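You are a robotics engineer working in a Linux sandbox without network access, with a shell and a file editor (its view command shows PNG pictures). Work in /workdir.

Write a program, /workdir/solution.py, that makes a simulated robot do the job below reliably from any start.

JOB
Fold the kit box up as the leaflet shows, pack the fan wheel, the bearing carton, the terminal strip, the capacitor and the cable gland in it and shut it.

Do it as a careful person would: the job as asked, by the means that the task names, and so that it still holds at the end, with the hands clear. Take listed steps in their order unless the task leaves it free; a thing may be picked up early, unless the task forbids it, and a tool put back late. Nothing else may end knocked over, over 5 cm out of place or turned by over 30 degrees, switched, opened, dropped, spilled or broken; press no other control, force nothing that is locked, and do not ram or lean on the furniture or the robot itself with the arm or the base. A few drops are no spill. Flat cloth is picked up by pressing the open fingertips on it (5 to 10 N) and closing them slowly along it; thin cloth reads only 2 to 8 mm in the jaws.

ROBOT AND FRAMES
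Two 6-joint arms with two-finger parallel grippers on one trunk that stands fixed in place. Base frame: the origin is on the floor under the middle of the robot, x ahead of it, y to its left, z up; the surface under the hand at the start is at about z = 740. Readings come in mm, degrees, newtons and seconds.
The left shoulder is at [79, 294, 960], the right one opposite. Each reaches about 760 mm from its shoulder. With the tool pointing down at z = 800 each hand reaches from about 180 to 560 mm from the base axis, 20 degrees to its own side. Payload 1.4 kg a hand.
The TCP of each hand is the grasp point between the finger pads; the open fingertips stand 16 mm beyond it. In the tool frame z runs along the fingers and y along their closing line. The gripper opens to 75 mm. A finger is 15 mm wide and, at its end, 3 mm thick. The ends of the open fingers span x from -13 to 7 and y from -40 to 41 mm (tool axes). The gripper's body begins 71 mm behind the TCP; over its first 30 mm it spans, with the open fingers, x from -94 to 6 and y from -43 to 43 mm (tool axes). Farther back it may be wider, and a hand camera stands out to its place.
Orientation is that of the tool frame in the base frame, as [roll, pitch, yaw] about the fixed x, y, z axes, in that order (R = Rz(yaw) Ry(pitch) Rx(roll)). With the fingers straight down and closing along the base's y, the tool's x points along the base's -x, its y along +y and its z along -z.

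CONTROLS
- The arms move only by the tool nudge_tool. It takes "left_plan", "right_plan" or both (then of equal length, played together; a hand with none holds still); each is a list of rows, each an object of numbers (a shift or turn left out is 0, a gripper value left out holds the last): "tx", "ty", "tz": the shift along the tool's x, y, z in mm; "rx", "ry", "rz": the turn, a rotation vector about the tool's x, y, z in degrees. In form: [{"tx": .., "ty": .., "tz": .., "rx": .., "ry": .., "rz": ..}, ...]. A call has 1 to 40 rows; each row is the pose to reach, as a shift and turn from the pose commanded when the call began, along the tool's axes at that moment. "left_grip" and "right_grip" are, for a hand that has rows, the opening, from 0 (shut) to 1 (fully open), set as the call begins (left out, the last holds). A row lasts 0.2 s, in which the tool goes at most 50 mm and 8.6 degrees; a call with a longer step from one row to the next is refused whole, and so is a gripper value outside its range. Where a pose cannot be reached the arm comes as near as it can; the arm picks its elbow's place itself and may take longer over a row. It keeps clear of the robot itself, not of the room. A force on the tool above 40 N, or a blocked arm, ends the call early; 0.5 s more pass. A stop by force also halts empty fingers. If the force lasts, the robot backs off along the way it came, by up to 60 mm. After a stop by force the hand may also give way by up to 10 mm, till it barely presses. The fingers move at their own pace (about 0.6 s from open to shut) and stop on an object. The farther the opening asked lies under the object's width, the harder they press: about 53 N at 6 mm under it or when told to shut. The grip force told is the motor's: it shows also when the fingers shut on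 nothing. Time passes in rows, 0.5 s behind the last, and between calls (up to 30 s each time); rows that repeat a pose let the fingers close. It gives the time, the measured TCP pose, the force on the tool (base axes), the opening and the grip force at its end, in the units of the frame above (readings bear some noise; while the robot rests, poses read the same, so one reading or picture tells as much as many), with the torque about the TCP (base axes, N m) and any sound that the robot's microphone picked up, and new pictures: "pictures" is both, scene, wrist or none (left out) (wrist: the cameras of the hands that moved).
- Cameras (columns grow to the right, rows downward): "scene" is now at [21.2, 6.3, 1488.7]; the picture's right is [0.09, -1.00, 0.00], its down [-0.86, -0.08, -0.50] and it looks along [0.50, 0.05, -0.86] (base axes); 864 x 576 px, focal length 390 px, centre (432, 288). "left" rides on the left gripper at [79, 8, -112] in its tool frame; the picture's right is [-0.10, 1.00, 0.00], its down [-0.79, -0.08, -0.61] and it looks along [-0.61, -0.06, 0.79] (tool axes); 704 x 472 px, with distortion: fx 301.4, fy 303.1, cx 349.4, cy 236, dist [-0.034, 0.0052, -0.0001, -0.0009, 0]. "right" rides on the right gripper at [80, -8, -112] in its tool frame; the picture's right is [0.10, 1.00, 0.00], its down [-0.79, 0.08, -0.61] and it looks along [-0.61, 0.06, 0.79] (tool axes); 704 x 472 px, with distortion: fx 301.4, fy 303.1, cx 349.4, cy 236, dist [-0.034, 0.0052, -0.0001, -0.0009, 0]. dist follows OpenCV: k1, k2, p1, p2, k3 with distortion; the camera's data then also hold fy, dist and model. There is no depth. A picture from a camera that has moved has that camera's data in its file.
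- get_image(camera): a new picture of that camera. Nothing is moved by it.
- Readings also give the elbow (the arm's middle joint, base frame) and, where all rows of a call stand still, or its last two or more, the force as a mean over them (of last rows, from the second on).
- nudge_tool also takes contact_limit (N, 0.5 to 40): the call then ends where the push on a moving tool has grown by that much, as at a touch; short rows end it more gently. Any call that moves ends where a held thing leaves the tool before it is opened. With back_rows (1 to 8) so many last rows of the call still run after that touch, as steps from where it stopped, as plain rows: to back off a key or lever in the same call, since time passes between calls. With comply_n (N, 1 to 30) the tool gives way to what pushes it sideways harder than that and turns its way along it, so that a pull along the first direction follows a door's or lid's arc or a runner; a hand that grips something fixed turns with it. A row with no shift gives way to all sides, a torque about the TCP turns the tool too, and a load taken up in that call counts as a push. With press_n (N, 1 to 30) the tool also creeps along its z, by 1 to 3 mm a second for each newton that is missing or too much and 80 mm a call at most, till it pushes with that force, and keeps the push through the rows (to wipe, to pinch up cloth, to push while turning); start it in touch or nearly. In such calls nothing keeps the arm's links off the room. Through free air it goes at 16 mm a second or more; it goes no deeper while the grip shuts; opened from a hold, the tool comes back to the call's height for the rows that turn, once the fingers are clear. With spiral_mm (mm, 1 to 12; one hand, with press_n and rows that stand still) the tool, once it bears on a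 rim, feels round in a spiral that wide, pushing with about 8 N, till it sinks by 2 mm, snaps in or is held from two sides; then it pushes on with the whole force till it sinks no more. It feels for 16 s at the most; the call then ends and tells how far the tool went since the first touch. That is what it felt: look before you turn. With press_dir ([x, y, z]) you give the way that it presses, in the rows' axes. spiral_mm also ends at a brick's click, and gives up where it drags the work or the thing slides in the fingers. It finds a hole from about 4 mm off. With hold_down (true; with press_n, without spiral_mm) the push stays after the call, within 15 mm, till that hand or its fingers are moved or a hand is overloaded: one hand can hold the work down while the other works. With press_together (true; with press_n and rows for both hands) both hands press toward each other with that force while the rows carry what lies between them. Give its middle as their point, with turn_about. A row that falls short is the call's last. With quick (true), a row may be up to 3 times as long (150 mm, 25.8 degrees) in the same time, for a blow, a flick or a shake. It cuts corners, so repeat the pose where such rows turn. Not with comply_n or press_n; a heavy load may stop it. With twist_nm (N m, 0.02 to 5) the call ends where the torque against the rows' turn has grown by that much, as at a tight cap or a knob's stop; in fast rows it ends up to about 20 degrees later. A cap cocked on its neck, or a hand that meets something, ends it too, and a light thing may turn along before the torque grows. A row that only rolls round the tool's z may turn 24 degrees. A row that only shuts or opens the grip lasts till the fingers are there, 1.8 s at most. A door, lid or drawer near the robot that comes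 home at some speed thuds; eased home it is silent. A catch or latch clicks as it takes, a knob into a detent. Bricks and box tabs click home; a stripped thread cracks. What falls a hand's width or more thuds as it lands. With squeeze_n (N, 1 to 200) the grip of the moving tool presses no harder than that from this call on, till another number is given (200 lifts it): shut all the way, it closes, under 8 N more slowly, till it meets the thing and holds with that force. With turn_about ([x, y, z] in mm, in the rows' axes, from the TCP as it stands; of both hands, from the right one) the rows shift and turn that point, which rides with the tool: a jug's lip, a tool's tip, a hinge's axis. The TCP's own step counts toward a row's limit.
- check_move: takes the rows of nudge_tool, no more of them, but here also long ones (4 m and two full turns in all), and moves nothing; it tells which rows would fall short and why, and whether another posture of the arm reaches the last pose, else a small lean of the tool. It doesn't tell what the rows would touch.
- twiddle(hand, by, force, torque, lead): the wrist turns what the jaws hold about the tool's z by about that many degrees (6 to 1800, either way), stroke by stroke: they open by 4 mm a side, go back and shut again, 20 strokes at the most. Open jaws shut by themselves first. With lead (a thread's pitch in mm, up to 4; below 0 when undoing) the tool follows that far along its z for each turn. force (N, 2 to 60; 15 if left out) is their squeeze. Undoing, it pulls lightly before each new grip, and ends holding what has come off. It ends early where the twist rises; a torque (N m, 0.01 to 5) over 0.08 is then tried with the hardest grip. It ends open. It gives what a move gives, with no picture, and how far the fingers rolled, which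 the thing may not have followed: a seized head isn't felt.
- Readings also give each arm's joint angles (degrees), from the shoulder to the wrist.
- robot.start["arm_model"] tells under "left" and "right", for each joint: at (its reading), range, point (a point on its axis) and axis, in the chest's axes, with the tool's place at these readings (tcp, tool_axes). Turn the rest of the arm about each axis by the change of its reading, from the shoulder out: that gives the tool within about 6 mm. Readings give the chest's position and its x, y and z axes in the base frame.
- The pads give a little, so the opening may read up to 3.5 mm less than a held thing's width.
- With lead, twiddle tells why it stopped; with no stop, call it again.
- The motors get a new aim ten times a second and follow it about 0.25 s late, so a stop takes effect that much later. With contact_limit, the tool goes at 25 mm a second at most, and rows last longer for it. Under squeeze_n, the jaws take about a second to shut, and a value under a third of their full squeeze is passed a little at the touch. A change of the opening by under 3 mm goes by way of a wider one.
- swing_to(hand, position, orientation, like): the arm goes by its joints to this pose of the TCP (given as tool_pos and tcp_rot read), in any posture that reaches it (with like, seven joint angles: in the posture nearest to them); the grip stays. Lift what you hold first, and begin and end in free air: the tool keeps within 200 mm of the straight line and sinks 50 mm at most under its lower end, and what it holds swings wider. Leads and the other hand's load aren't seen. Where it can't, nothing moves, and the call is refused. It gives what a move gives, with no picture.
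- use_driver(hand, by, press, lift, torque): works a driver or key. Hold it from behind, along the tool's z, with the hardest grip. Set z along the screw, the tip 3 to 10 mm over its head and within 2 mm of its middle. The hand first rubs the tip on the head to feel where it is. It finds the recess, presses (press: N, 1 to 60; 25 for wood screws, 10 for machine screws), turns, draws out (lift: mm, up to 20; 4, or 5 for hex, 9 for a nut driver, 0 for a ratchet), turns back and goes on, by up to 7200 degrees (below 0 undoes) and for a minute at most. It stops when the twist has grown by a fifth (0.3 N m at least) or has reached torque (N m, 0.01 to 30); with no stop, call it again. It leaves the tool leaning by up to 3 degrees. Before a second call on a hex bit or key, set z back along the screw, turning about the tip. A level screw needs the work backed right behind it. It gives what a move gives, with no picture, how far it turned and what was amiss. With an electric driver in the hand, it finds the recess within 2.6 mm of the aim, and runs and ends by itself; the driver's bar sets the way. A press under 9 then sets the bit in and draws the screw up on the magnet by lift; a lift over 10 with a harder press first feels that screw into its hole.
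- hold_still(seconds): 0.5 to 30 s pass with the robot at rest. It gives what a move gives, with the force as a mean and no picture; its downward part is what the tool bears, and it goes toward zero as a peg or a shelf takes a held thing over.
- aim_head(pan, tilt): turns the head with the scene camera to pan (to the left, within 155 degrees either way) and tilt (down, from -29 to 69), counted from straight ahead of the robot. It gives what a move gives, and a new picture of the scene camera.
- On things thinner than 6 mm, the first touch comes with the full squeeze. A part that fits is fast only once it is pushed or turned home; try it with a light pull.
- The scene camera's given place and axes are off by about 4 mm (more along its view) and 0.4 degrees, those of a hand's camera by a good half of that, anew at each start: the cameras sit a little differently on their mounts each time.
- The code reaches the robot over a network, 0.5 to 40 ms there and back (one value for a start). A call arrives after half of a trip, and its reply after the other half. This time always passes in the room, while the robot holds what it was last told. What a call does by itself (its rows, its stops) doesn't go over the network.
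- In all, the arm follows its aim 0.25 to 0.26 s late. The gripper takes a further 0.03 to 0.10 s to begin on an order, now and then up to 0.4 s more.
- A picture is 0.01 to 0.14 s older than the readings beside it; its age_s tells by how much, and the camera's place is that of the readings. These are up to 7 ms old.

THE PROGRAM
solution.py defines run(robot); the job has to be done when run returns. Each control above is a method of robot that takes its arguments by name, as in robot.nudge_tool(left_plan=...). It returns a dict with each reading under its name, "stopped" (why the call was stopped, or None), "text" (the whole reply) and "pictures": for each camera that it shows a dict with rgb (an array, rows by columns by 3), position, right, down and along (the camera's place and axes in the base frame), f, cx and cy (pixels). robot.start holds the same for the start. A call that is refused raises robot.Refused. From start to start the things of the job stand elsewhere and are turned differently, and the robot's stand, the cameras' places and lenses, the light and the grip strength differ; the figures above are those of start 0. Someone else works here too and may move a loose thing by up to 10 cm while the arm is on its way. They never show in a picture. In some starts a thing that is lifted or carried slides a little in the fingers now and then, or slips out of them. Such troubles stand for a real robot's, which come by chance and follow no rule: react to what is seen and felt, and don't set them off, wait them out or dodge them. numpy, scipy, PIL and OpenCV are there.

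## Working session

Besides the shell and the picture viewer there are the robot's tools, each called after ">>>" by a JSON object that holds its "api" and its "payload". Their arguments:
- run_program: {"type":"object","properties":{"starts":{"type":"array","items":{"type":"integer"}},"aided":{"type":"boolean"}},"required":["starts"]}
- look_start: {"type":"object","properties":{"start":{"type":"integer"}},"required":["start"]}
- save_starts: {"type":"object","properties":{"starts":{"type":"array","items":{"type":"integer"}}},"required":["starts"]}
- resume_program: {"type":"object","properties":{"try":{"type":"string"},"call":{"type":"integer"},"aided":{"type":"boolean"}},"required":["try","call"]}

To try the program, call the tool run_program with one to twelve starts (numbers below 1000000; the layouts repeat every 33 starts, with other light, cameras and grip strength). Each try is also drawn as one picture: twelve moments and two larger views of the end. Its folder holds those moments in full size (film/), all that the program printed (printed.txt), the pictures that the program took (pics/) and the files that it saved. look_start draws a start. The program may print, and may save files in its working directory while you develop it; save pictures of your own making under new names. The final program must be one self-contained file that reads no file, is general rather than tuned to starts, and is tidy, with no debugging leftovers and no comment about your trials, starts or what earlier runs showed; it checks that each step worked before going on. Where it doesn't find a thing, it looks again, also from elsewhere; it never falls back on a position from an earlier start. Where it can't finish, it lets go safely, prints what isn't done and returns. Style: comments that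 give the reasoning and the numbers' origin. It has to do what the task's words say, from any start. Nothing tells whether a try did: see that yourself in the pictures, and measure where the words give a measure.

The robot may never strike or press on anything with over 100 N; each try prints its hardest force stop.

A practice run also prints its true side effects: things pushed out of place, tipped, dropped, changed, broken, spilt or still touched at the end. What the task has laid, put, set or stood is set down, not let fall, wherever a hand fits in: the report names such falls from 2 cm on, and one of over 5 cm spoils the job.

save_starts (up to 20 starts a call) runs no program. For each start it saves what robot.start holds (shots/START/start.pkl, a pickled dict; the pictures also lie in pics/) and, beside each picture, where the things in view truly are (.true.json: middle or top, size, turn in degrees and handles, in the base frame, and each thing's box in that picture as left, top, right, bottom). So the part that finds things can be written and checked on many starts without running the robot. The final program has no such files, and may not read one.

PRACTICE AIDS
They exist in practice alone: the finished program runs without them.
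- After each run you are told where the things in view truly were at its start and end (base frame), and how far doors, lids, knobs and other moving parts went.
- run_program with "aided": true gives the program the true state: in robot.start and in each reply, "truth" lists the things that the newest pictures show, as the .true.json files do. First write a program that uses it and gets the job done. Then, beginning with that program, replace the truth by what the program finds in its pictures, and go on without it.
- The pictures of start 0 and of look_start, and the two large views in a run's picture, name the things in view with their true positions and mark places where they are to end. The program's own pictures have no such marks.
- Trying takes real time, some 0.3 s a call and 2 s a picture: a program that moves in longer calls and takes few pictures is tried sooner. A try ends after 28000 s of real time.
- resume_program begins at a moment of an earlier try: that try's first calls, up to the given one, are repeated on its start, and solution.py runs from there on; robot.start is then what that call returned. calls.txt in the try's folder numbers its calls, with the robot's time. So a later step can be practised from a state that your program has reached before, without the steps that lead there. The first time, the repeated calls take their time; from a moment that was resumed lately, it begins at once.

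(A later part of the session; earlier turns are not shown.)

View /workdir/pics/a.png

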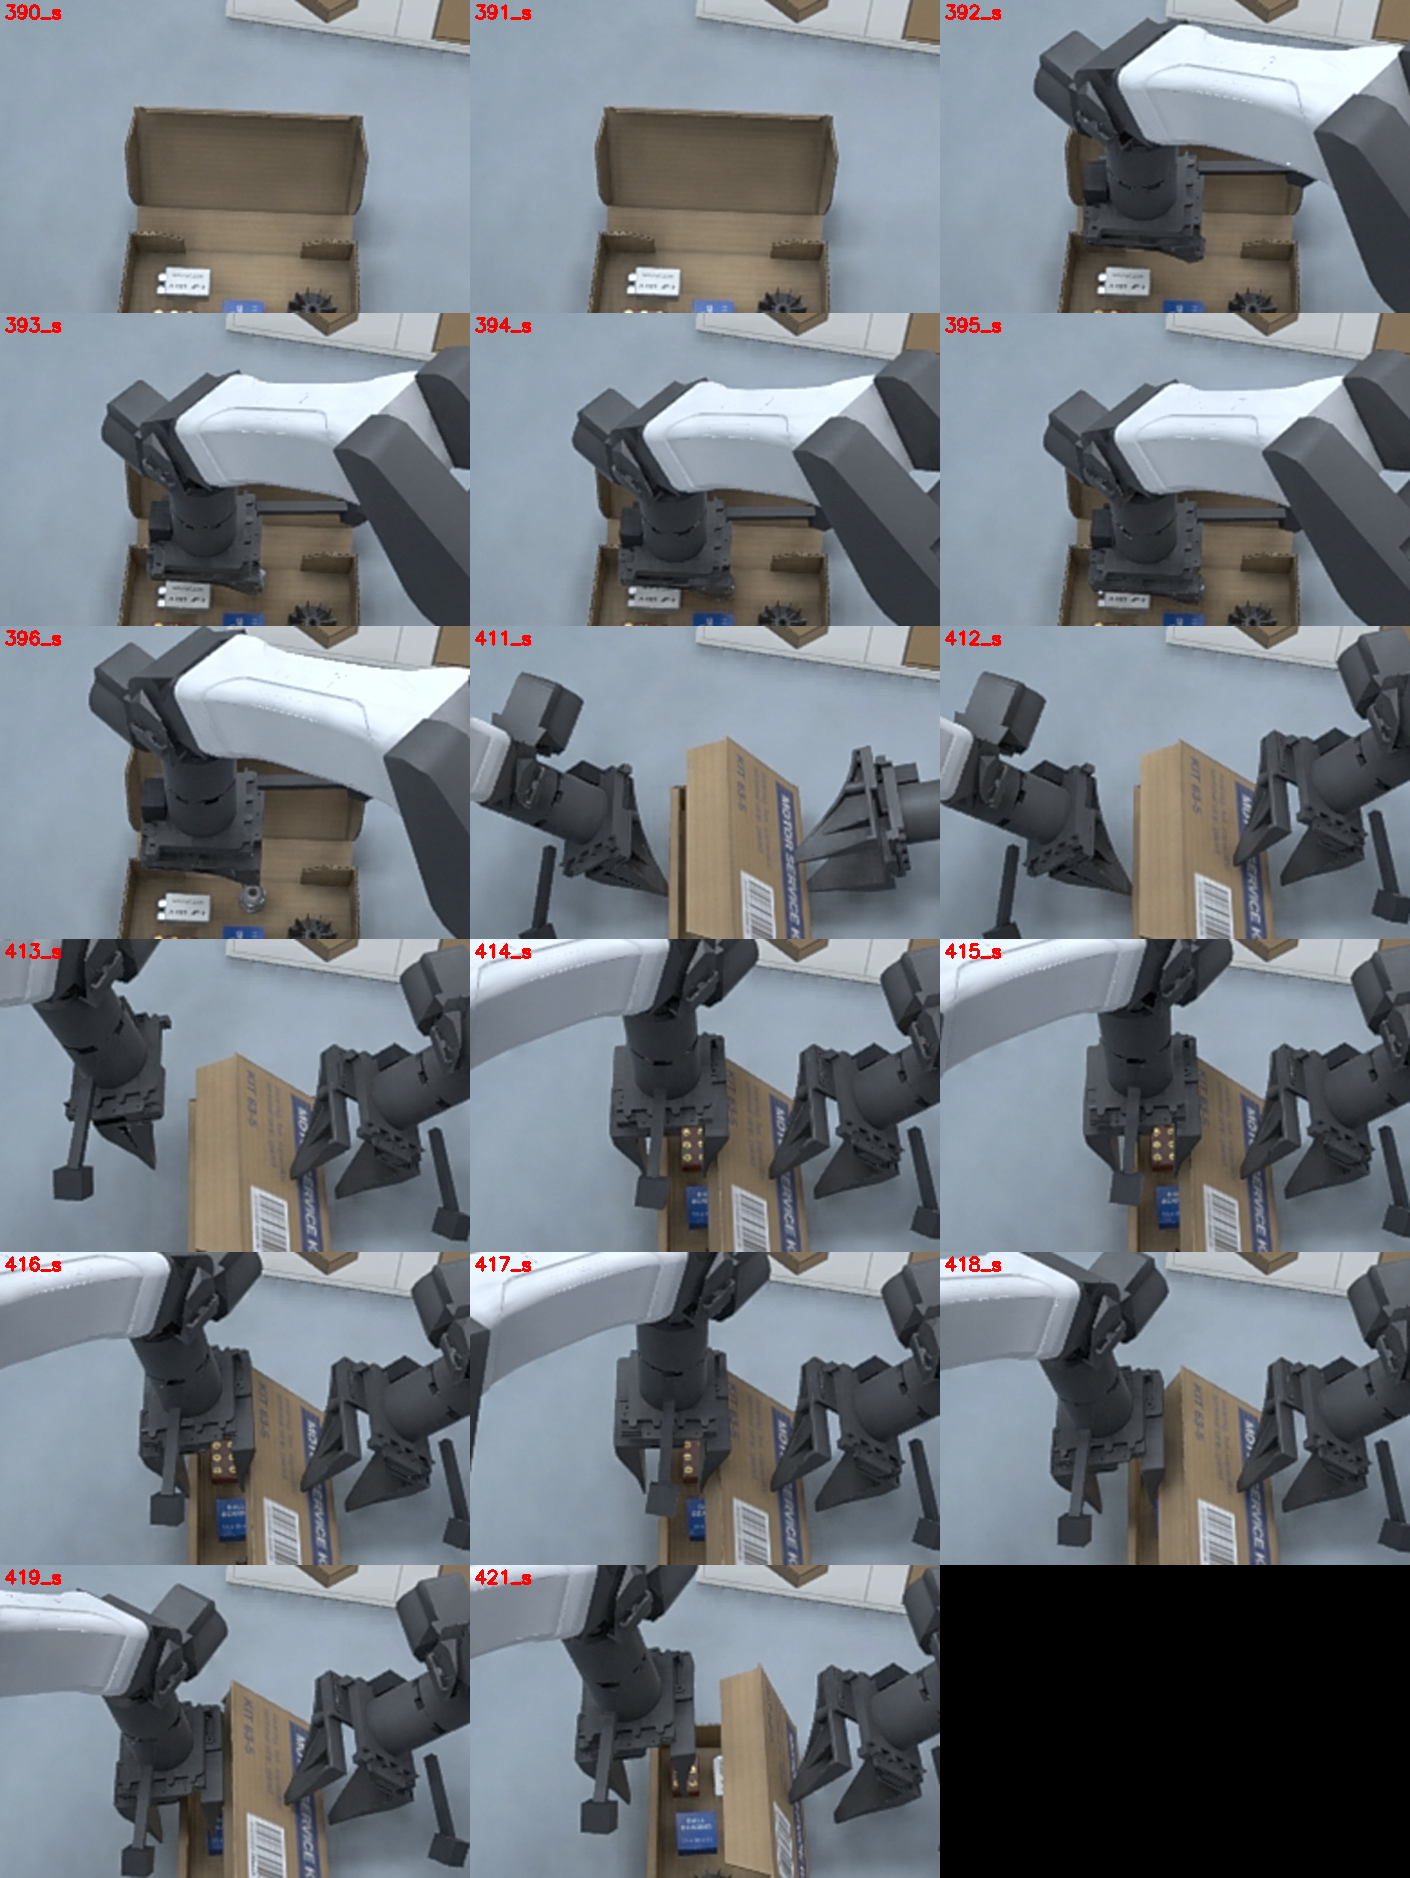

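```bash
cd /workdir; wc -l src/*.py; cat src/h_lid.py
```

```text
   99 src/a_geom.py
  114 src/b_box.py
  239 src/c_view.py
  306 src/d_arm.py
  122 src/e_calib.py
  134 src/f_parts.py
  274 src/g_folds.py
  183 src/h_lid.py
  425 src/j_job.py
 1896 total
# ---------------------------------------------------------------------------------- the lid

class Lid:
    """The lid in the box frame, from the back wall's angle and the lid's own slope."""

    def __init__(self, back, slope):
        self.back, self.slope = back, slope
        self.hinge = np.array([BACK + WALL * cos(back), 0, CARD / 2 + WALL * sin(back)])
        self.up = np.array([cos(slope), 0, sin(slope)])
        self.inward = np.array([-sin(slope), 0, cos(slope)])

    @classmethod
    def of(cls, box):
        return cls(box["back wall"], box["back wall"] + box["lid"])

    def towards(self, back, slope, share):
        return Lid(self.back + share * (back - self.back), self.slope + share * (slope - self.slope))

    def wing(self, side, angle, slant, along, tilt=0, clear=0):
        """Pinches a wing `along` mm from the hinge, the fingers `slant` degrees off its crease.

        With a `tilt` the jaws stand that much farther round than the wing, and bend it as they
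        shut.  `clear` draws the hand back along its fingers.
        """
        out = side * cos(angle) * V + sin(angle) * self.inward
        place = self.hinge + 107 * side * V + along * self.up + 20 * out
        behind = cos(slant) * self.up + sin(slant) * out
        aim = pointing(place + clear * behind, -behind, cos(slant) * out - sin(slant) * self.up)
        return aim.moved(about(place, side * tilt * self.up))

    def flap(self, side, angle, tilt=0, clear=0):
        out = cos(angle) * self.up + sin(angle) * self.inward
        place = self.hinge + LID * self.up + 66 * side * V + 14 * out
        return pointing(place + clear * out, -out, side * V).moved(about(place, -tilt * V))


def pinch(hand, aim, clear, jaw):
    """Slips the open fingers over a panel's edge and shuts them; `aim` takes the clearance."""
    hand.swing(aim(clear).raised(max(0, 70 - aim(clear).frame[2, 3])))
    hand.go(aim(clear), speed=120, grip=jaw)
    hand.go(aim(0), speed=80)
    hand.go(aim(0), grip=0, squeeze=200)
    if hand.jaw < 1:
        raise Trouble("there is no card between the fingers")


def unpinch(hand, aim):
    """Lets go of the lid where it rests by itself, and takes both hands away."""
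    hand.go(aim(0), speed=80, turn=7)
    hand.go(aim(0), grip=30)
    hand.go(aim(60), speed=120)
    hand.park()
    hand.other.rise(100)


def raise_lid(hand, box):
    """Lifts lid and back wall by a wing, and then bends the crease between them."""
    lid, angle = Lid.of(box), box[f"{hand.name} wing"]
    tilt = max(28 - angle, 0)

    def held(back, slope, force=(0, 0, 0), clear=0):
        return Lid(back, slope).wing(hand.side, 26, 80, 62, clear=clear).pushing(force)

    hold_down(hand.other, (-20, 45 * hand.side), -25 * UP, 30)
    pinch(hand, lambda clear: lid.wing(hand.side, angle, 80, 62, tilt, clear), 42, 40)
    path = [lid.towards(90, 90, share) for share in np.linspace(0.2, 1, 5)]
    hand.go(*(held(on.back, on.slope, on.slope / 36 * on.inward + 2 * on.up) for on in path),
            speed=80, turn=7)
    hand.rig.wait(8)
    hand.go(held(60, 90, -2 * UP), held(27, 92, -6 * UP), speed=80, turn=7)
    hand.rig.wait(8)
    unpinch(hand, lambda clear: held(44, 76, clear=clear))


def fold_wing(hand, box):
    """Pinches the wing on this hand's side and twists it inward about its crease."""
    lid, angle, raised = Lid.of(box), box[f"{hand.name} wing"], Lid(57, 97)
    tilt = max(25 - angle, 0)

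    def held(on, angle, tilt=0, clear=0):
        return on.wing(hand.side, angle, 38, 82, tilt, clear)

    hold_down(hand.other, (-25, -62 * hand.side), -25 * UP, 12)
    pinch(hand, lambda clear: held(lid, angle, tilt, clear), 55, 50)
    # The wrist turns far enough only while the lid is drawn upright.
    hand.go(*(held(lid.towards(raised.back, raised.slope, share),
                   angle + tilt + share * (100 - angle - tilt)) for share in np.linspace(0, 1, 7)[1:]),
            *(held(raised, a) for a in range(110, 151, 10)), speed=80, turn=7)
    hand.rig.wait(8)
    hand.go(*(held(raised, a) for a in (137, 123, 110)), speed=80, turn=7)
    unpinch(hand, lambda clear: held(Lid(lid.back, lid.slope + 2), 88, clear=clear))


def fold_flap(hand, box):
    lid, angle = Lid.of(box), box["flap"]
    tilt = max(42 - angle, 0)
    hold_down(hand.other, (-25, -62 * hand.side), -25 * UP, 12)
    pinch(hand, lambda clear: lid.flap(hand.side, angle, tilt, clear), 45, 50)
    hand.go(*(lid.towards(38, 62, share).flap(hand.side, angle + tilt + share * (108 - angle - tilt))
              for share in np.linspace(0, 1, 7)[1:]), speed=80, turn=7)
    hand.rig.wait(8)
    hand.go(Lid(40, 70).flap(hand.side, 85), speed=80, turn=7)
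    unpinch(hand, lambda clear: lid.flap(hand.side, 60, clear=clear))


def carry_box(hand, route):
    """Takes the box by its double front wall and slides it along a route of poses."""
    side = hand.side * V
    grasp = pointing([-63, 0, 24], -side * sin(14) - UP * cos(14), side)
    hand.reach(grasp, 90, grip=36)
    hand.go(grasp, grip=0, squeeze=200)
    if hand.jaw < 5:
        raise Trouble("the front wall is not between the fingers")
    hand.go(*(grasp.raised(1).moved(inverse(route[0].frame) @ box.frame) for box in route),
            speed=80, turn=6)
    hand.go(hand.aim, grip=34)
    hand.go(hand.aim.moved(pose(place=-60 * hand.aim.frame[:3, 2])), speed=120)


FORK = 60                                   # the opening of the hand behind the box


def lower_lid(front, back):
    """One hand stands before the box as a stop.  The other comes from behind with open fingers:
    the lower pushes the back wall up, and the upper brings the lid down till the wings are in."""
    def stop(force):
        return front.aim(1, 28, -45, (-force, 0))

    def fork(out, z, lean, inward, down=0):
        return back.aim(out, z, lean, (-inward, -down), FORK)

    front.hand.swing(front.aim(14, 90, -45))
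    front.hand.go(front.aim(12, 28, -45), stop(0), speed=80, grip=0)
    back.hand.swing(fork(125, 70, -70, 0))
    back.hand.go(fork(110, 35, -72, 0), speed=100, grip=FORK)
    front.hand.rig.move({front.hand: [stop(1), stop(4), stop(7)],
                         back.hand: [fork(45, 33, -72, 1), fork(15, 33, -72, 4), fork(0, 35, -72, 7)]},
                        speed=50)
    front.hand.rig.move({front.hand: [stop(7), stop(5), stop(3)],
                         back.hand: [fork(0, 35, -55, 7, 1), fork(0, 35, -45, 5, 3),
                                     fork(0, 35, -36, 3, 4)]})


def tuck_flap(front, back):
    """With one finger on the lid and the other on the flap, the front hand pushes the flap in
    behind the front wall and the lid home, while the other hand backs the box."""
    rig, jaw = front.hand.rig, 50
    # The back wall as it is felt is surer than as it was seen.
    felt = np.clip(back.outer_finger + 1, -15, 15) * U
    front.point, back.point = front.point + felt, back.point + felt

    def stop(force, down=2):
        return back.aim(0, 35, -40, (-force, -down), FORK)

    def fork(slope, lean, reach, inward=0, down=0):
        """The inner finger on the lid at this slope, the outer one `reach` from the hinge."""
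        along = reach - jaw * cos(lean + slope)
        out = along * cos(slope) + jaw * cos(lean) - BACK - 68
        z = 48.2 + along * sin(slope) - jaw * sin(lean)
        return front.aim(out, z, -lean, (-inward, -down), jaw)

    def both(forks, stops, **options):
        rig.move({front.hand: forks, back.hand: stops}, **options)

    both([front.aim(30, 35, -40), front.aim(35, 120, -15)], [stop(0, 3)], speed=100)
    both([fork(46, 0, 140), fork(32, 0, 136, 0, 1), fork(22, 5, 134, 1, 2)],
         [stop(0, 3), stop(0, 1), stop(1, 0)], grip=jaw)
    both([fork(22, 5, 120, 7, 2)], [stop(7, 0)])
    both([fork(11, 12, 120, 7, 4)], [stop(7, 0)])
    both([fork(4, 0, 124, 4, 12)], [stop(7, 0)])
    # The outer finger now goes out past the front wall, so that the inner one can press home.
    both([fork(8, -3, 130), fork(22, 5, 150), fork(20, 12, 163), fork(10, 12, 163, 0, 2)], [stop(0, 0)])
    both([fork(0, 12, 163, 0, 5), fork(0, 12, 163, 2, 10)], [stop(0, 0), stop(6, 0)])
    rig.wait(5)
    both([fork(0, 12, 163), fork(30, 12, 170)], [stop(0, 0), back.aim(25, 60, -40, jaw=FORK)])


def shut_lid(left, right):
    front, back = Across(left, (-68, 0), -U), Across(right, (68, 0), U)
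    lower_lid(front, back)
    tuck_flap(front, back)
```

```bash
cd /workdir; cat src/j_job.py
```

```text
# ---------------------------------------------------------------------------------- the job

POSE = ["x", "y", "heading"]
TRAY = {"front wall": 89.5, "wall top": 80, "inner wall": 99, "left side": 89, "right side": 89,
        "left front ear": 89.5, "right front ear": 89.5}    # as the locked tabs hold them
PLATE_EDGE = np.mgrid[170:171, -420:421:12, 830:861:15].reshape(3, -1).T     # the robot's own front
CARRY, OVER_WALL = 33, 60                   # a part's foot just clears the others, or the wall


class Job:
    """What is known of the box and the parts, and the steps of the work with their checks."""

    def __init__(self, robot):
        self.rig, self.parts = Rig(robot), kit_parts()
        self.left, self.right = self.rig.left, self.rig.right
        self.box = self.station = self.table = self.view = None
        self.locked = False

    # ------------------------------------------------------------------------------ looking

    def look(self):
        for hand in self.rig.hands.values():
            hand.park()
        self.view = self.rig.look()

    def observe(self, expected=None, *scans):
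        """Brings the box up to date: its place, then the creases named in each scan."""
        self.look()
        box, view, fits = self.box.but(expected or {}), self.view, []

        def loose(box):
            return [name for name in CREASES if abs(box[name]) > 3 and not (self.locked and name in TRAY)]

        # The search widens till the edges agree: as expected, moved, or turned any way.
        for turns in (None, np.arange(-24, 25, 4), np.arange(-180, 180, 5)):
            guess = refine_box(box if turns is None else match_outline(box, view, turns), view, POSE)
            for ranges in scans:
                guess = scan_creases(guess, view, ranges)
            guess = refine_box(guess, view, POSE + loose(guess), (4, 3, 2, 2))
            fits.append((Edges(guess, view).score(), guess))
            if np.nanmean(Edges(guess, view).agreement()) > (0.85 if turns is None else 0.62):
                break
        self.box = max(fits, key=lambda fit: fit[0])[1]
        self.rig.frame = self.box.frame

    def find_blank(self):
        for pan, tilt in ((0, 58), (0, 50), (-12, 64), (12, 58)):
            self.rig.call("aim_head", pan=pan, tilt=tilt)
            self.rig.camera_error = np.eye(4)
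            self.look()
            box = match_outline(Box().at(400, 0, 0), self.view, np.arange(-180, 180, 4))
            self.box = refine_box(box, self.view, POSE)
            if np.nanmean(Edges(self.box, self.view).agreement()) > 0.6:
                self.rig.camera_error = scene_camera_error(self.box, self.view)
                self.observe()
                self.table = Table(self.view, self.box)
                return
        raise Trouble("the blank is not to be seen")

    def calibrate(self, hand):
        """Calibrates on the blank, and again if somebody has moved it meanwhile."""
        for _ in range(3):
            before, agreed = self.box, True
            try:
                calibrate(hand, before)
            except Trouble:
                agreed = False
            self.observe()
            if agreed and abs(six_of(inverse(before.frame) @ self.box.frame)).max() < 1.5:
                return
        raise Trouble(f"the {hand.name} arm cannot be calibrated")

    # ------------------------------------------------------------------------------ trying

    def let_go(self):
        """Takes the load off, opens the fingers and lifts the hands clear of the box."""
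        low = [hand for hand in self.rig.hands.values()
               if (self.rig.frame @ hand.now)[2, 3] < TABLE_Z + 200]
        for hand in low:
            with suppress(Trouble):
                hand.swing(Aim(hand.now))
            with suppress(Trouble):
                hand.go(hand.aim, grip=min(hand.jaw + 14, JAW), squeeze=200)
        for hand in low:
            # Backing out along the fingers frees them from whatever they straddle.
            for shift in (-45 * hand.aim.frame[:3, 2], 55 * UP):
                with suppress(Trouble):
                    hand.go(hand.eased(hand.aim.moved(pose(place=shift))), speed=100)

    def achieve(self, what, done, action, review, tries=3):
        """Does an action and reviews the result till it is done."""
        for _ in range(tries):
            if done():
                return
            try:
                action()
            except Trouble as trouble:
                print(f"{what}: {trouble}; looking again")
                self.let_go()
            review()
        if not done():
            raise Trouble(f"{what} did not work")

    # ------------------------------------------------------------------------------ moving the box

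    def clear_of_leaflet(self, box):
        spare = self.table.spare(np.concatenate(box.outlines()))
        return box.but({"x": box["x"] + min(spare - 10, 0)})

    def stand(self, x, y, heading):
        """The box at about that place, drawn back or aside as far as the leaflet demands."""
        options = [self.clear_of_leaflet(self.box.at(x, y + aside, heading + turn))
                   for aside in (0, -25, 25, -50) for turn in (0, -8, 8)]
        return min(options, key=lambda box: x - box["x"] + 0.3 * abs(box["y"] - y)
                   + 0.8 * abs(box["heading"] - heading))

    def ear_stand(self, hand, box):
        """The box, or a better stand if the hand would meet the robot's body at its front ear."""
        def root(box):
            return apply(box.frame, [-BACK, hand.side * SIDEWAYS, 0])[0]

        others = [self.clear_of_leaflet(box.at(SIDES_AT[0], y * hand.side, -10 * hand.side))
                  for y in (-80, 0, 70, 135)]
        return box if root(box) > 250 else max(others, key=root)

    def route(self, start, goal):
        """Poses from one to the other.  A half turn takes the lid by the right, where there is room."""
        turn = wrap(goal["heading"] - start["heading"])
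        turn += 360 * (turn < -150)
        x, y = (np.linspace(start[key], goal[key], 13) for key in "xy")
        boxes = [start.at(*values) for values in zip(x, y, start["heading"] + np.linspace(0, turn, 13))]
        return [start] + [self.clear_of_leaflet(box) for box in boxes[1:]]

    def place_box(self, x, y, heading):
        self.station = self.stand(x, y, heading)
        self.move_box()

    def move_box(self, slack=1):
        """Brings the box to its station, if it is farther off than the hands' reach allows for."""
        goal, expected = self.station, {}

        def there():
            off = abs(six_of(inverse(goal.frame) @ self.box.frame))
            return np.hypot(*off[:2]) < 17 * slack and off[5] < 7 * slack

        def slide():
            route = self.route(self.box, goal)
            route = [box for box in route if abs(box["heading"] - route[0]["heading"]) <= 100]
            expected.update({key: route[-1][key] for key in POSE})
            if self.locked:
                carry_box(self.right, route)
            else:
                slide_box(self.rig, route)

        self.achieve("moving the box", there, slide, lambda: self.observe(expected), tries=5)

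    # ------------------------------------------------------------------------------ the parts

    def locate(self, part):
        """Finds a part with the scene camera, or else with a hand's camera over each side."""
        if part.find(self.view, self.table.wide):
            return
        for y in (330, -330, 130, -130):
            hand = self.left if y > 0 else self.right
            for x in (300, 420):
                aim = pointing([x, y, TABLE_Z + 190], [0.2, 0, -1], -U)
                hand.swing(aim.moved(inverse(self.rig.frame)))
                hand.go(hand.aim, grip=JAW)
                if part.find(hand.look(), self.table.wide):
                    return
            hand.park()
        raise Trouble(f"the {part.name} is not to be seen")

    def review(self, part):
        self.observe()
        self.locate(part)

    @staticmethod
    def grasp(place, facing, lean, floor=0):
        """Aim in the base frame, the fingertips 5 mm above what the part stands on."""
        side = np.array([cos(facing), sin(facing), 0])
        tip = np.r_[place[:2], TABLE_Z + floor + 5 + 7 * sin(abs(lean))] - 6 * sin(lean) * side
        return pointing(tip, -side * sin(lean) - UP * cos(lean), side)

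    def inside(self, part):
        u, v, _ = apply(inverse(self.box.frame), [*part.place, TABLE_Z])
        return abs(u) < BACK and abs(v) < SIDEWAYS

    def choose_grasp(self, part, crosswise):
        """The hand, facing and lean with which the part is taken most easily."""
        options, floor = [], CARD * self.inside(part)
        things = np.concatenate([self.box.edge_points()] + [other.skin() for other in self.parts
                                                            if other is not part])
        for hand in self.rig.hands.values():
            home = bearing(*(hand.arm.points[0][:2] - part.place))
            square = crosswise or part.size[0] == part.size[1]
            for facing in part.yaw + np.arange(0, 360, 30 if part.round else 90 if square else 180):
                if abs(wrap(facing - home)) > 108:
                    continue
                for lean in (0, 10, 20, 28, 35, 42, -15):   # beyond 42 the camera meets the table
                    aim = self.grasp(part.place, facing, lean, floor)
                    if (min(hand.arm.room(aim.raised(z).frame) for z in (0, 45)) > 2
                            and clearance(aim, JAW, PLATE_EDGE) > 11):
                        gap = min(clearance(aim, part.width(facing) + 20, things), 14)
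                        cost = abs(lean) + 0.1 * abs(wrap(facing - home)) - 4 * gap + part.width(facing)
                        options.append((cost - 0.2 * hand.side * part.place[1], hand, facing, lean, gap))
                        break
        if not options:
            raise Trouble(f"the {part.name} is out of reach")
        return min(options, key=lambda option: option[0])[1:]

    def take(self, part, hand, facing, lean, gap):
        self.rig.frame, width = np.eye(4), part.width(facing)
        aim = self.grasp(part.place, facing, lean, CARD * self.inside(part))
        hand.swing(hand.eased(aim.raised(75)))
        hand.go(aim.raised(45), speed=150, grip=min(width + np.clip(14 + gap, 8, 28), JAW), squeeze=200)
        hand.go(aim, speed=70)
        hand.go(aim, grip=0, squeeze=30)
        if not 0.6 * width < hand.jaw < 1.45 * width:
            raise Trouble(f"the {part.name} is not in the fingers")

    def set_down(self, hand, aim, opening):
        """Lowers the part till it bears on something, lets go and lifts the hand."""
        hand.go(aim.raised(10), speed=80)
        hand.go(aim.raised(-1).pushing(-2.5 * UP), speed=20)
        if hand.jaw < 8:
            raise Trouble("the part has slipped out")
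        hand.go(Aim(hand.now), grip=min(hand.jaw + opening, JAW), squeeze=200)
        hand.go(hand.eased(hand.aim.raised(75)), speed=120)

    def working_area(self):
        """The map's cells that the box and the hands will sweep while it is folded."""
        flat, turned = self.stand(*SIDES_AT), self.stand(*FRONT_AT)
        boxes = self.route(self.box, flat)
        for hand in self.rig.hands.values():
            boxes += self.route(self.ear_stand(hand, flat), turned)
        area = paint([cell_of(outline) for box in boxes for outline in box.outlines()]) > 0
        return area | (np.hypot(MAP_X - flat["x"], MAP_Y - flat["y"]) < 190)

    def set_aside(self, part, room):
        """Moves a part that is in the way, or that only a leaning hand reaches, to a free spot."""
        def settled():
            cell = tuple(np.round(cell_of(part.place)).astype(int))
            return room[cell] > part.radius + 18 and self.choose_grasp(part, True)[2] == 0

        def move():
            hand, facing, lean, gap = self.choose_grasp(part, True)
            shoulder = hand.arm.points[0]
            span = np.hypot(MAP_X - shoulder[0], MAP_Y - shoulder[1])
            # Each need that a cell falls short of counts against it, the table's edge above all.
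            want = (4 * np.maximum(part.radius + 32 - room, 0) + 4 * np.maximum(span - 425 - 4 * min(lean, 0), 0)
                    + 20 * np.maximum(part.radius + 15 - distance_to(~self.table.top), 0)
                    + 4 * np.maximum(250 - MAP_X, 0) + 4 * np.maximum(260 + 4 * lean - span, 0)
                    + 0.1 * np.hypot(MAP_X - part.place[0], MAP_Y - part.place[1]))
            for other in self.parts:
                if other is not part:
                    apart = np.hypot(MAP_X - other.place[0], MAP_Y - other.place[1]) - other.radius
                    want += 5 * np.maximum(part.radius + 40 - apart, 0)
            spot = np.array([MAP_X.flat[want.argmin()], MAP_Y.flat[want.argmin()]])
            self.take(part, hand, facing, lean, gap)
            aim = self.grasp(spot, bearing(*(shoulder[:2] - spot)), lean)
            hand.go(hand.aim.raised(CARRY), aim.raised(CARRY), speed=130, turn=8)
            self.set_down(hand, aim, 22)

        self.achieve(f"setting the {part.name} aside", settled, move, lambda: self.review(part), 4)

    def make_room(self):
        for part in self.parts:
            self.locate(part)
        room = distance_to(self.working_area())
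        # The outer ones first, which frees their places for the others.
        for part in sorted(self.parts, key=lambda part: -abs(part.place[1])):
            self.set_aside(part, room)

    def footprint(self, part):
        """The least and the greatest u and v of a part."""
        corners = apply(inverse(self.box.frame), part.corners(part.place, part.yaw, [0]))[:, :2]
        return corners.min(0), corners.max(0)

    def free_berth(self, part):
        """The part's berth, moved as far as the parts in the box make it needful."""
        spots = np.mgrid[-30:45:2, -84:85:2].reshape(2, -1).T
        half = part.size[1::-1] / 2
        low, high = np.array(STOWAGE)
        gap = np.minimum(spots - half - low, high - half - spots).min(1)
        for other in self.parts:
            if other is not part and self.inside(other):
                low, high = self.footprint(other)
                apart = np.maximum(low - spots, spots - high) - half - [8, 0]   # 8 for a finger
                gap = np.minimum(gap, apart.max(1))
        return spots[np.argmin(np.linalg.norm(spots - part.berth, axis=1) + 20 * np.maximum(6 - gap, 0))]

    def pack(self, part):
        def packed():
            low, high = self.footprint(part)
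            return (low > STOWAGE[0]).all() and (high < STOWAGE[1]).all()

        def move():
            hand, facing, lean, gap = self.choose_grasp(part, False)
            self.take(part, hand, facing, lean, gap)
            frame, facing = self.box.frame, self.box["heading"] + 90 * hand.side
            berth = self.grasp(apply(frame, [*self.free_berth(part), 0]), facing, lean, CARD)
            path = [hand.aim.raised(CARRY), berth.raised(CARRY)]
            if not self.inside(part):
                # It stays low till it is beside the box, so that it has not far to fall.
                side = np.sign(apply(inverse(frame), [*part.place, TABLE_Z])[1])
                gate = self.grasp(apply(frame, [0, side * (SIDEWAYS + 55), 0]), facing, lean)
                path[1:] = [gate.raised(CARRY), gate.raised(OVER_WALL), berth.raised(OVER_WALL - CARD)]
            hand.go(*path, speed=130, turn=8)
            self.set_down(hand, berth, 9)

        self.locate(part)
        self.achieve(f"packing the {part.name}", packed, move, lambda: self.review(part), 5)

    # ------------------------------------------------------------------------------ the folds

    def fold(self, what, done, action, review, tries=3):
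        """As `achieve`, but a box that has been pushed off its station is first brought back."""
        def attempt():
            self.move_box(slack=2)
            action()

        self.achieve(what, done, attempt, review, tries)

    def side(self, hand):
        name = f"{hand.name} side"
        self.fold(f"folding the {name}", lambda: self.box[name] > 72,
                     lambda: fold_side(hand, self.box[name]),
                     lambda: self.observe({name: 88, f"{hand.name} front ear": -12, f"{hand.name} back ear": -12},
                                          {name: np.arange(0, 125, 6)}))

    def ears(self, hand):
        names = {-1: f"{hand.name} front ear", 1: f"{hand.name} back ear"}

        def unfolded():
            return [end for end, name in names.items() if self.box[name] < 64]

        self.station = self.ear_stand(hand, self.box)
        self.move_box()
        self.fold(f"folding the {hand.name} ears", lambda: not unfolded(),
                     lambda: fold_ears(hand, unfolded()),
                     lambda: self.observe(dict.fromkeys(names.values(), 84),
                                          *({name: np.arange(-20, 125, 6)} for name in names.values())))

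    def upright(self, hand):
        name = f"{hand.name} side"
        self.fold(f"straightening the {name}", lambda: self.box[name] > 83,
                     lambda: straighten_side(hand, self.box[name]),
                     lambda: self.observe({}, {name: np.arange(60, 110, 4)}))

    def first_bend(self, holder, end, name, least):
        self.fold(f"bending the {name}", lambda: self.box[name] > least,
                     lambda: tip_over_wall(holder, end),
                     lambda: self.observe({name: 18}, {name: np.arange(0, 50, 3)}))

    def front(self):
        # Locked, the three creases make 268 degrees; a wall that has sprung out again has 230.
        self.fold("rolling the front wall",
                  lambda: self.box["front wall"] + self.box["wall top"] + self.box["inner wall"] > 255,
                  lambda: roll_front(self.left),
                  lambda: self.observe(TRAY, {"front wall": (20, 45, 70, 86), "wall top": (5, 40, 63),
                                              "inner wall": (5, 40, 80)}))
        self.box, self.locked = self.box.but(TRAY), True

    def observe_lid(self, expected, *scans):
        """As `observe`, after a search over the two creases that carry the lid."""
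        self.observe(expected, {"back wall": np.arange(10, 70, 7), "lid": np.arange(0, 65, 7)}, *scans)

    def lid(self):
        self.fold("raising the lid", lambda: Lid.of(self.box).slope > 58,
                     lambda: raise_lid(self.right, self.box),
                     lambda: self.observe_lid({"back wall": 44, "lid": 31}))

    def wing(self, hand):
        name = f"{hand.name} wing"
        self.fold(f"folding the {name}", lambda: self.box[name] > 72, lambda: fold_wing(hand, self.box),
                     lambda: self.observe_lid({name: 86}, {name: np.arange(0, 115, 6)}))

    def flap(self):
        self.fold("folding the flap", lambda: self.box["flap"] > 45,
                     lambda: fold_flap(self.right, self.box),
                     lambda: self.observe_lid({"flap": 60}, {"flap": np.arange(0, 100, 6)}))

    def shut(self):
        closed = dict.fromkeys(["back wall", "lid", "flap", "left wing", "right wing"], 90)
        self.fold("shutting the lid", lambda: Lid.of(self.box).slope > 174,
                     lambda: shut_lid(self.left, self.right), lambda: self.observe(closed), 1)

    def steps(self):
        """The work in the leaflet's order."""
        left, right = self.left, self.right
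        return [
            ("find the blank", self.find_blank),
            ("calibrate the left arm", self.calibrate, left),
            ("calibrate the right arm", self.calibrate, right),
            ("make room", self.make_room),
            ("lay the blank straight", self.place_box, *SIDES_AT),
            ("fold up the left side", self.side, left),
            ("fold up the right side", self.side, right),
            ("fold in the left ears", self.ears, left),
            ("fold in the right ears", self.ears, right),
            ("straighten the left side", self.upright, left),
            ("straighten the right side", self.upright, right),
            ("turn the front wall to the left hand", self.place_box, *FRONT_AT),
            ("bend the front wall", self.first_bend, left, -1, "front wall", 12),
            ("roll the front wall over", self.front),
            ("bend the back wall", self.first_bend, right, 1, "back wall", 8),
            ("turn the box back", self.place_box, *PACK_AT),
            ("raise the back wall and the lid", self.lid),
            ("fold in the left wing", self.wing, left),
            ("fold in the right wing", self.wing, right),
            ("fold the flap", self.flap),
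            *((f"pack the {part.name}", self.pack, part) for part in self.parts),
            ("turn the lid to the right hand", self.place_box, *SHUT_AT),
            ("shut the lid", self.shut),
        ]


# Where the box stands for each stage (x, y, heading), so that both hands reach what they fold.
SIDES_AT = (370, -5, 0)
FRONT_AT = (375, -15, -90)

PACK_AT = (345, 5, 0)
SHUT_AT = (375, -20, -90)
STOWAGE = (-48, -102), (63, 102)            # the floor (u, v) that the flap and the wings leave free
```

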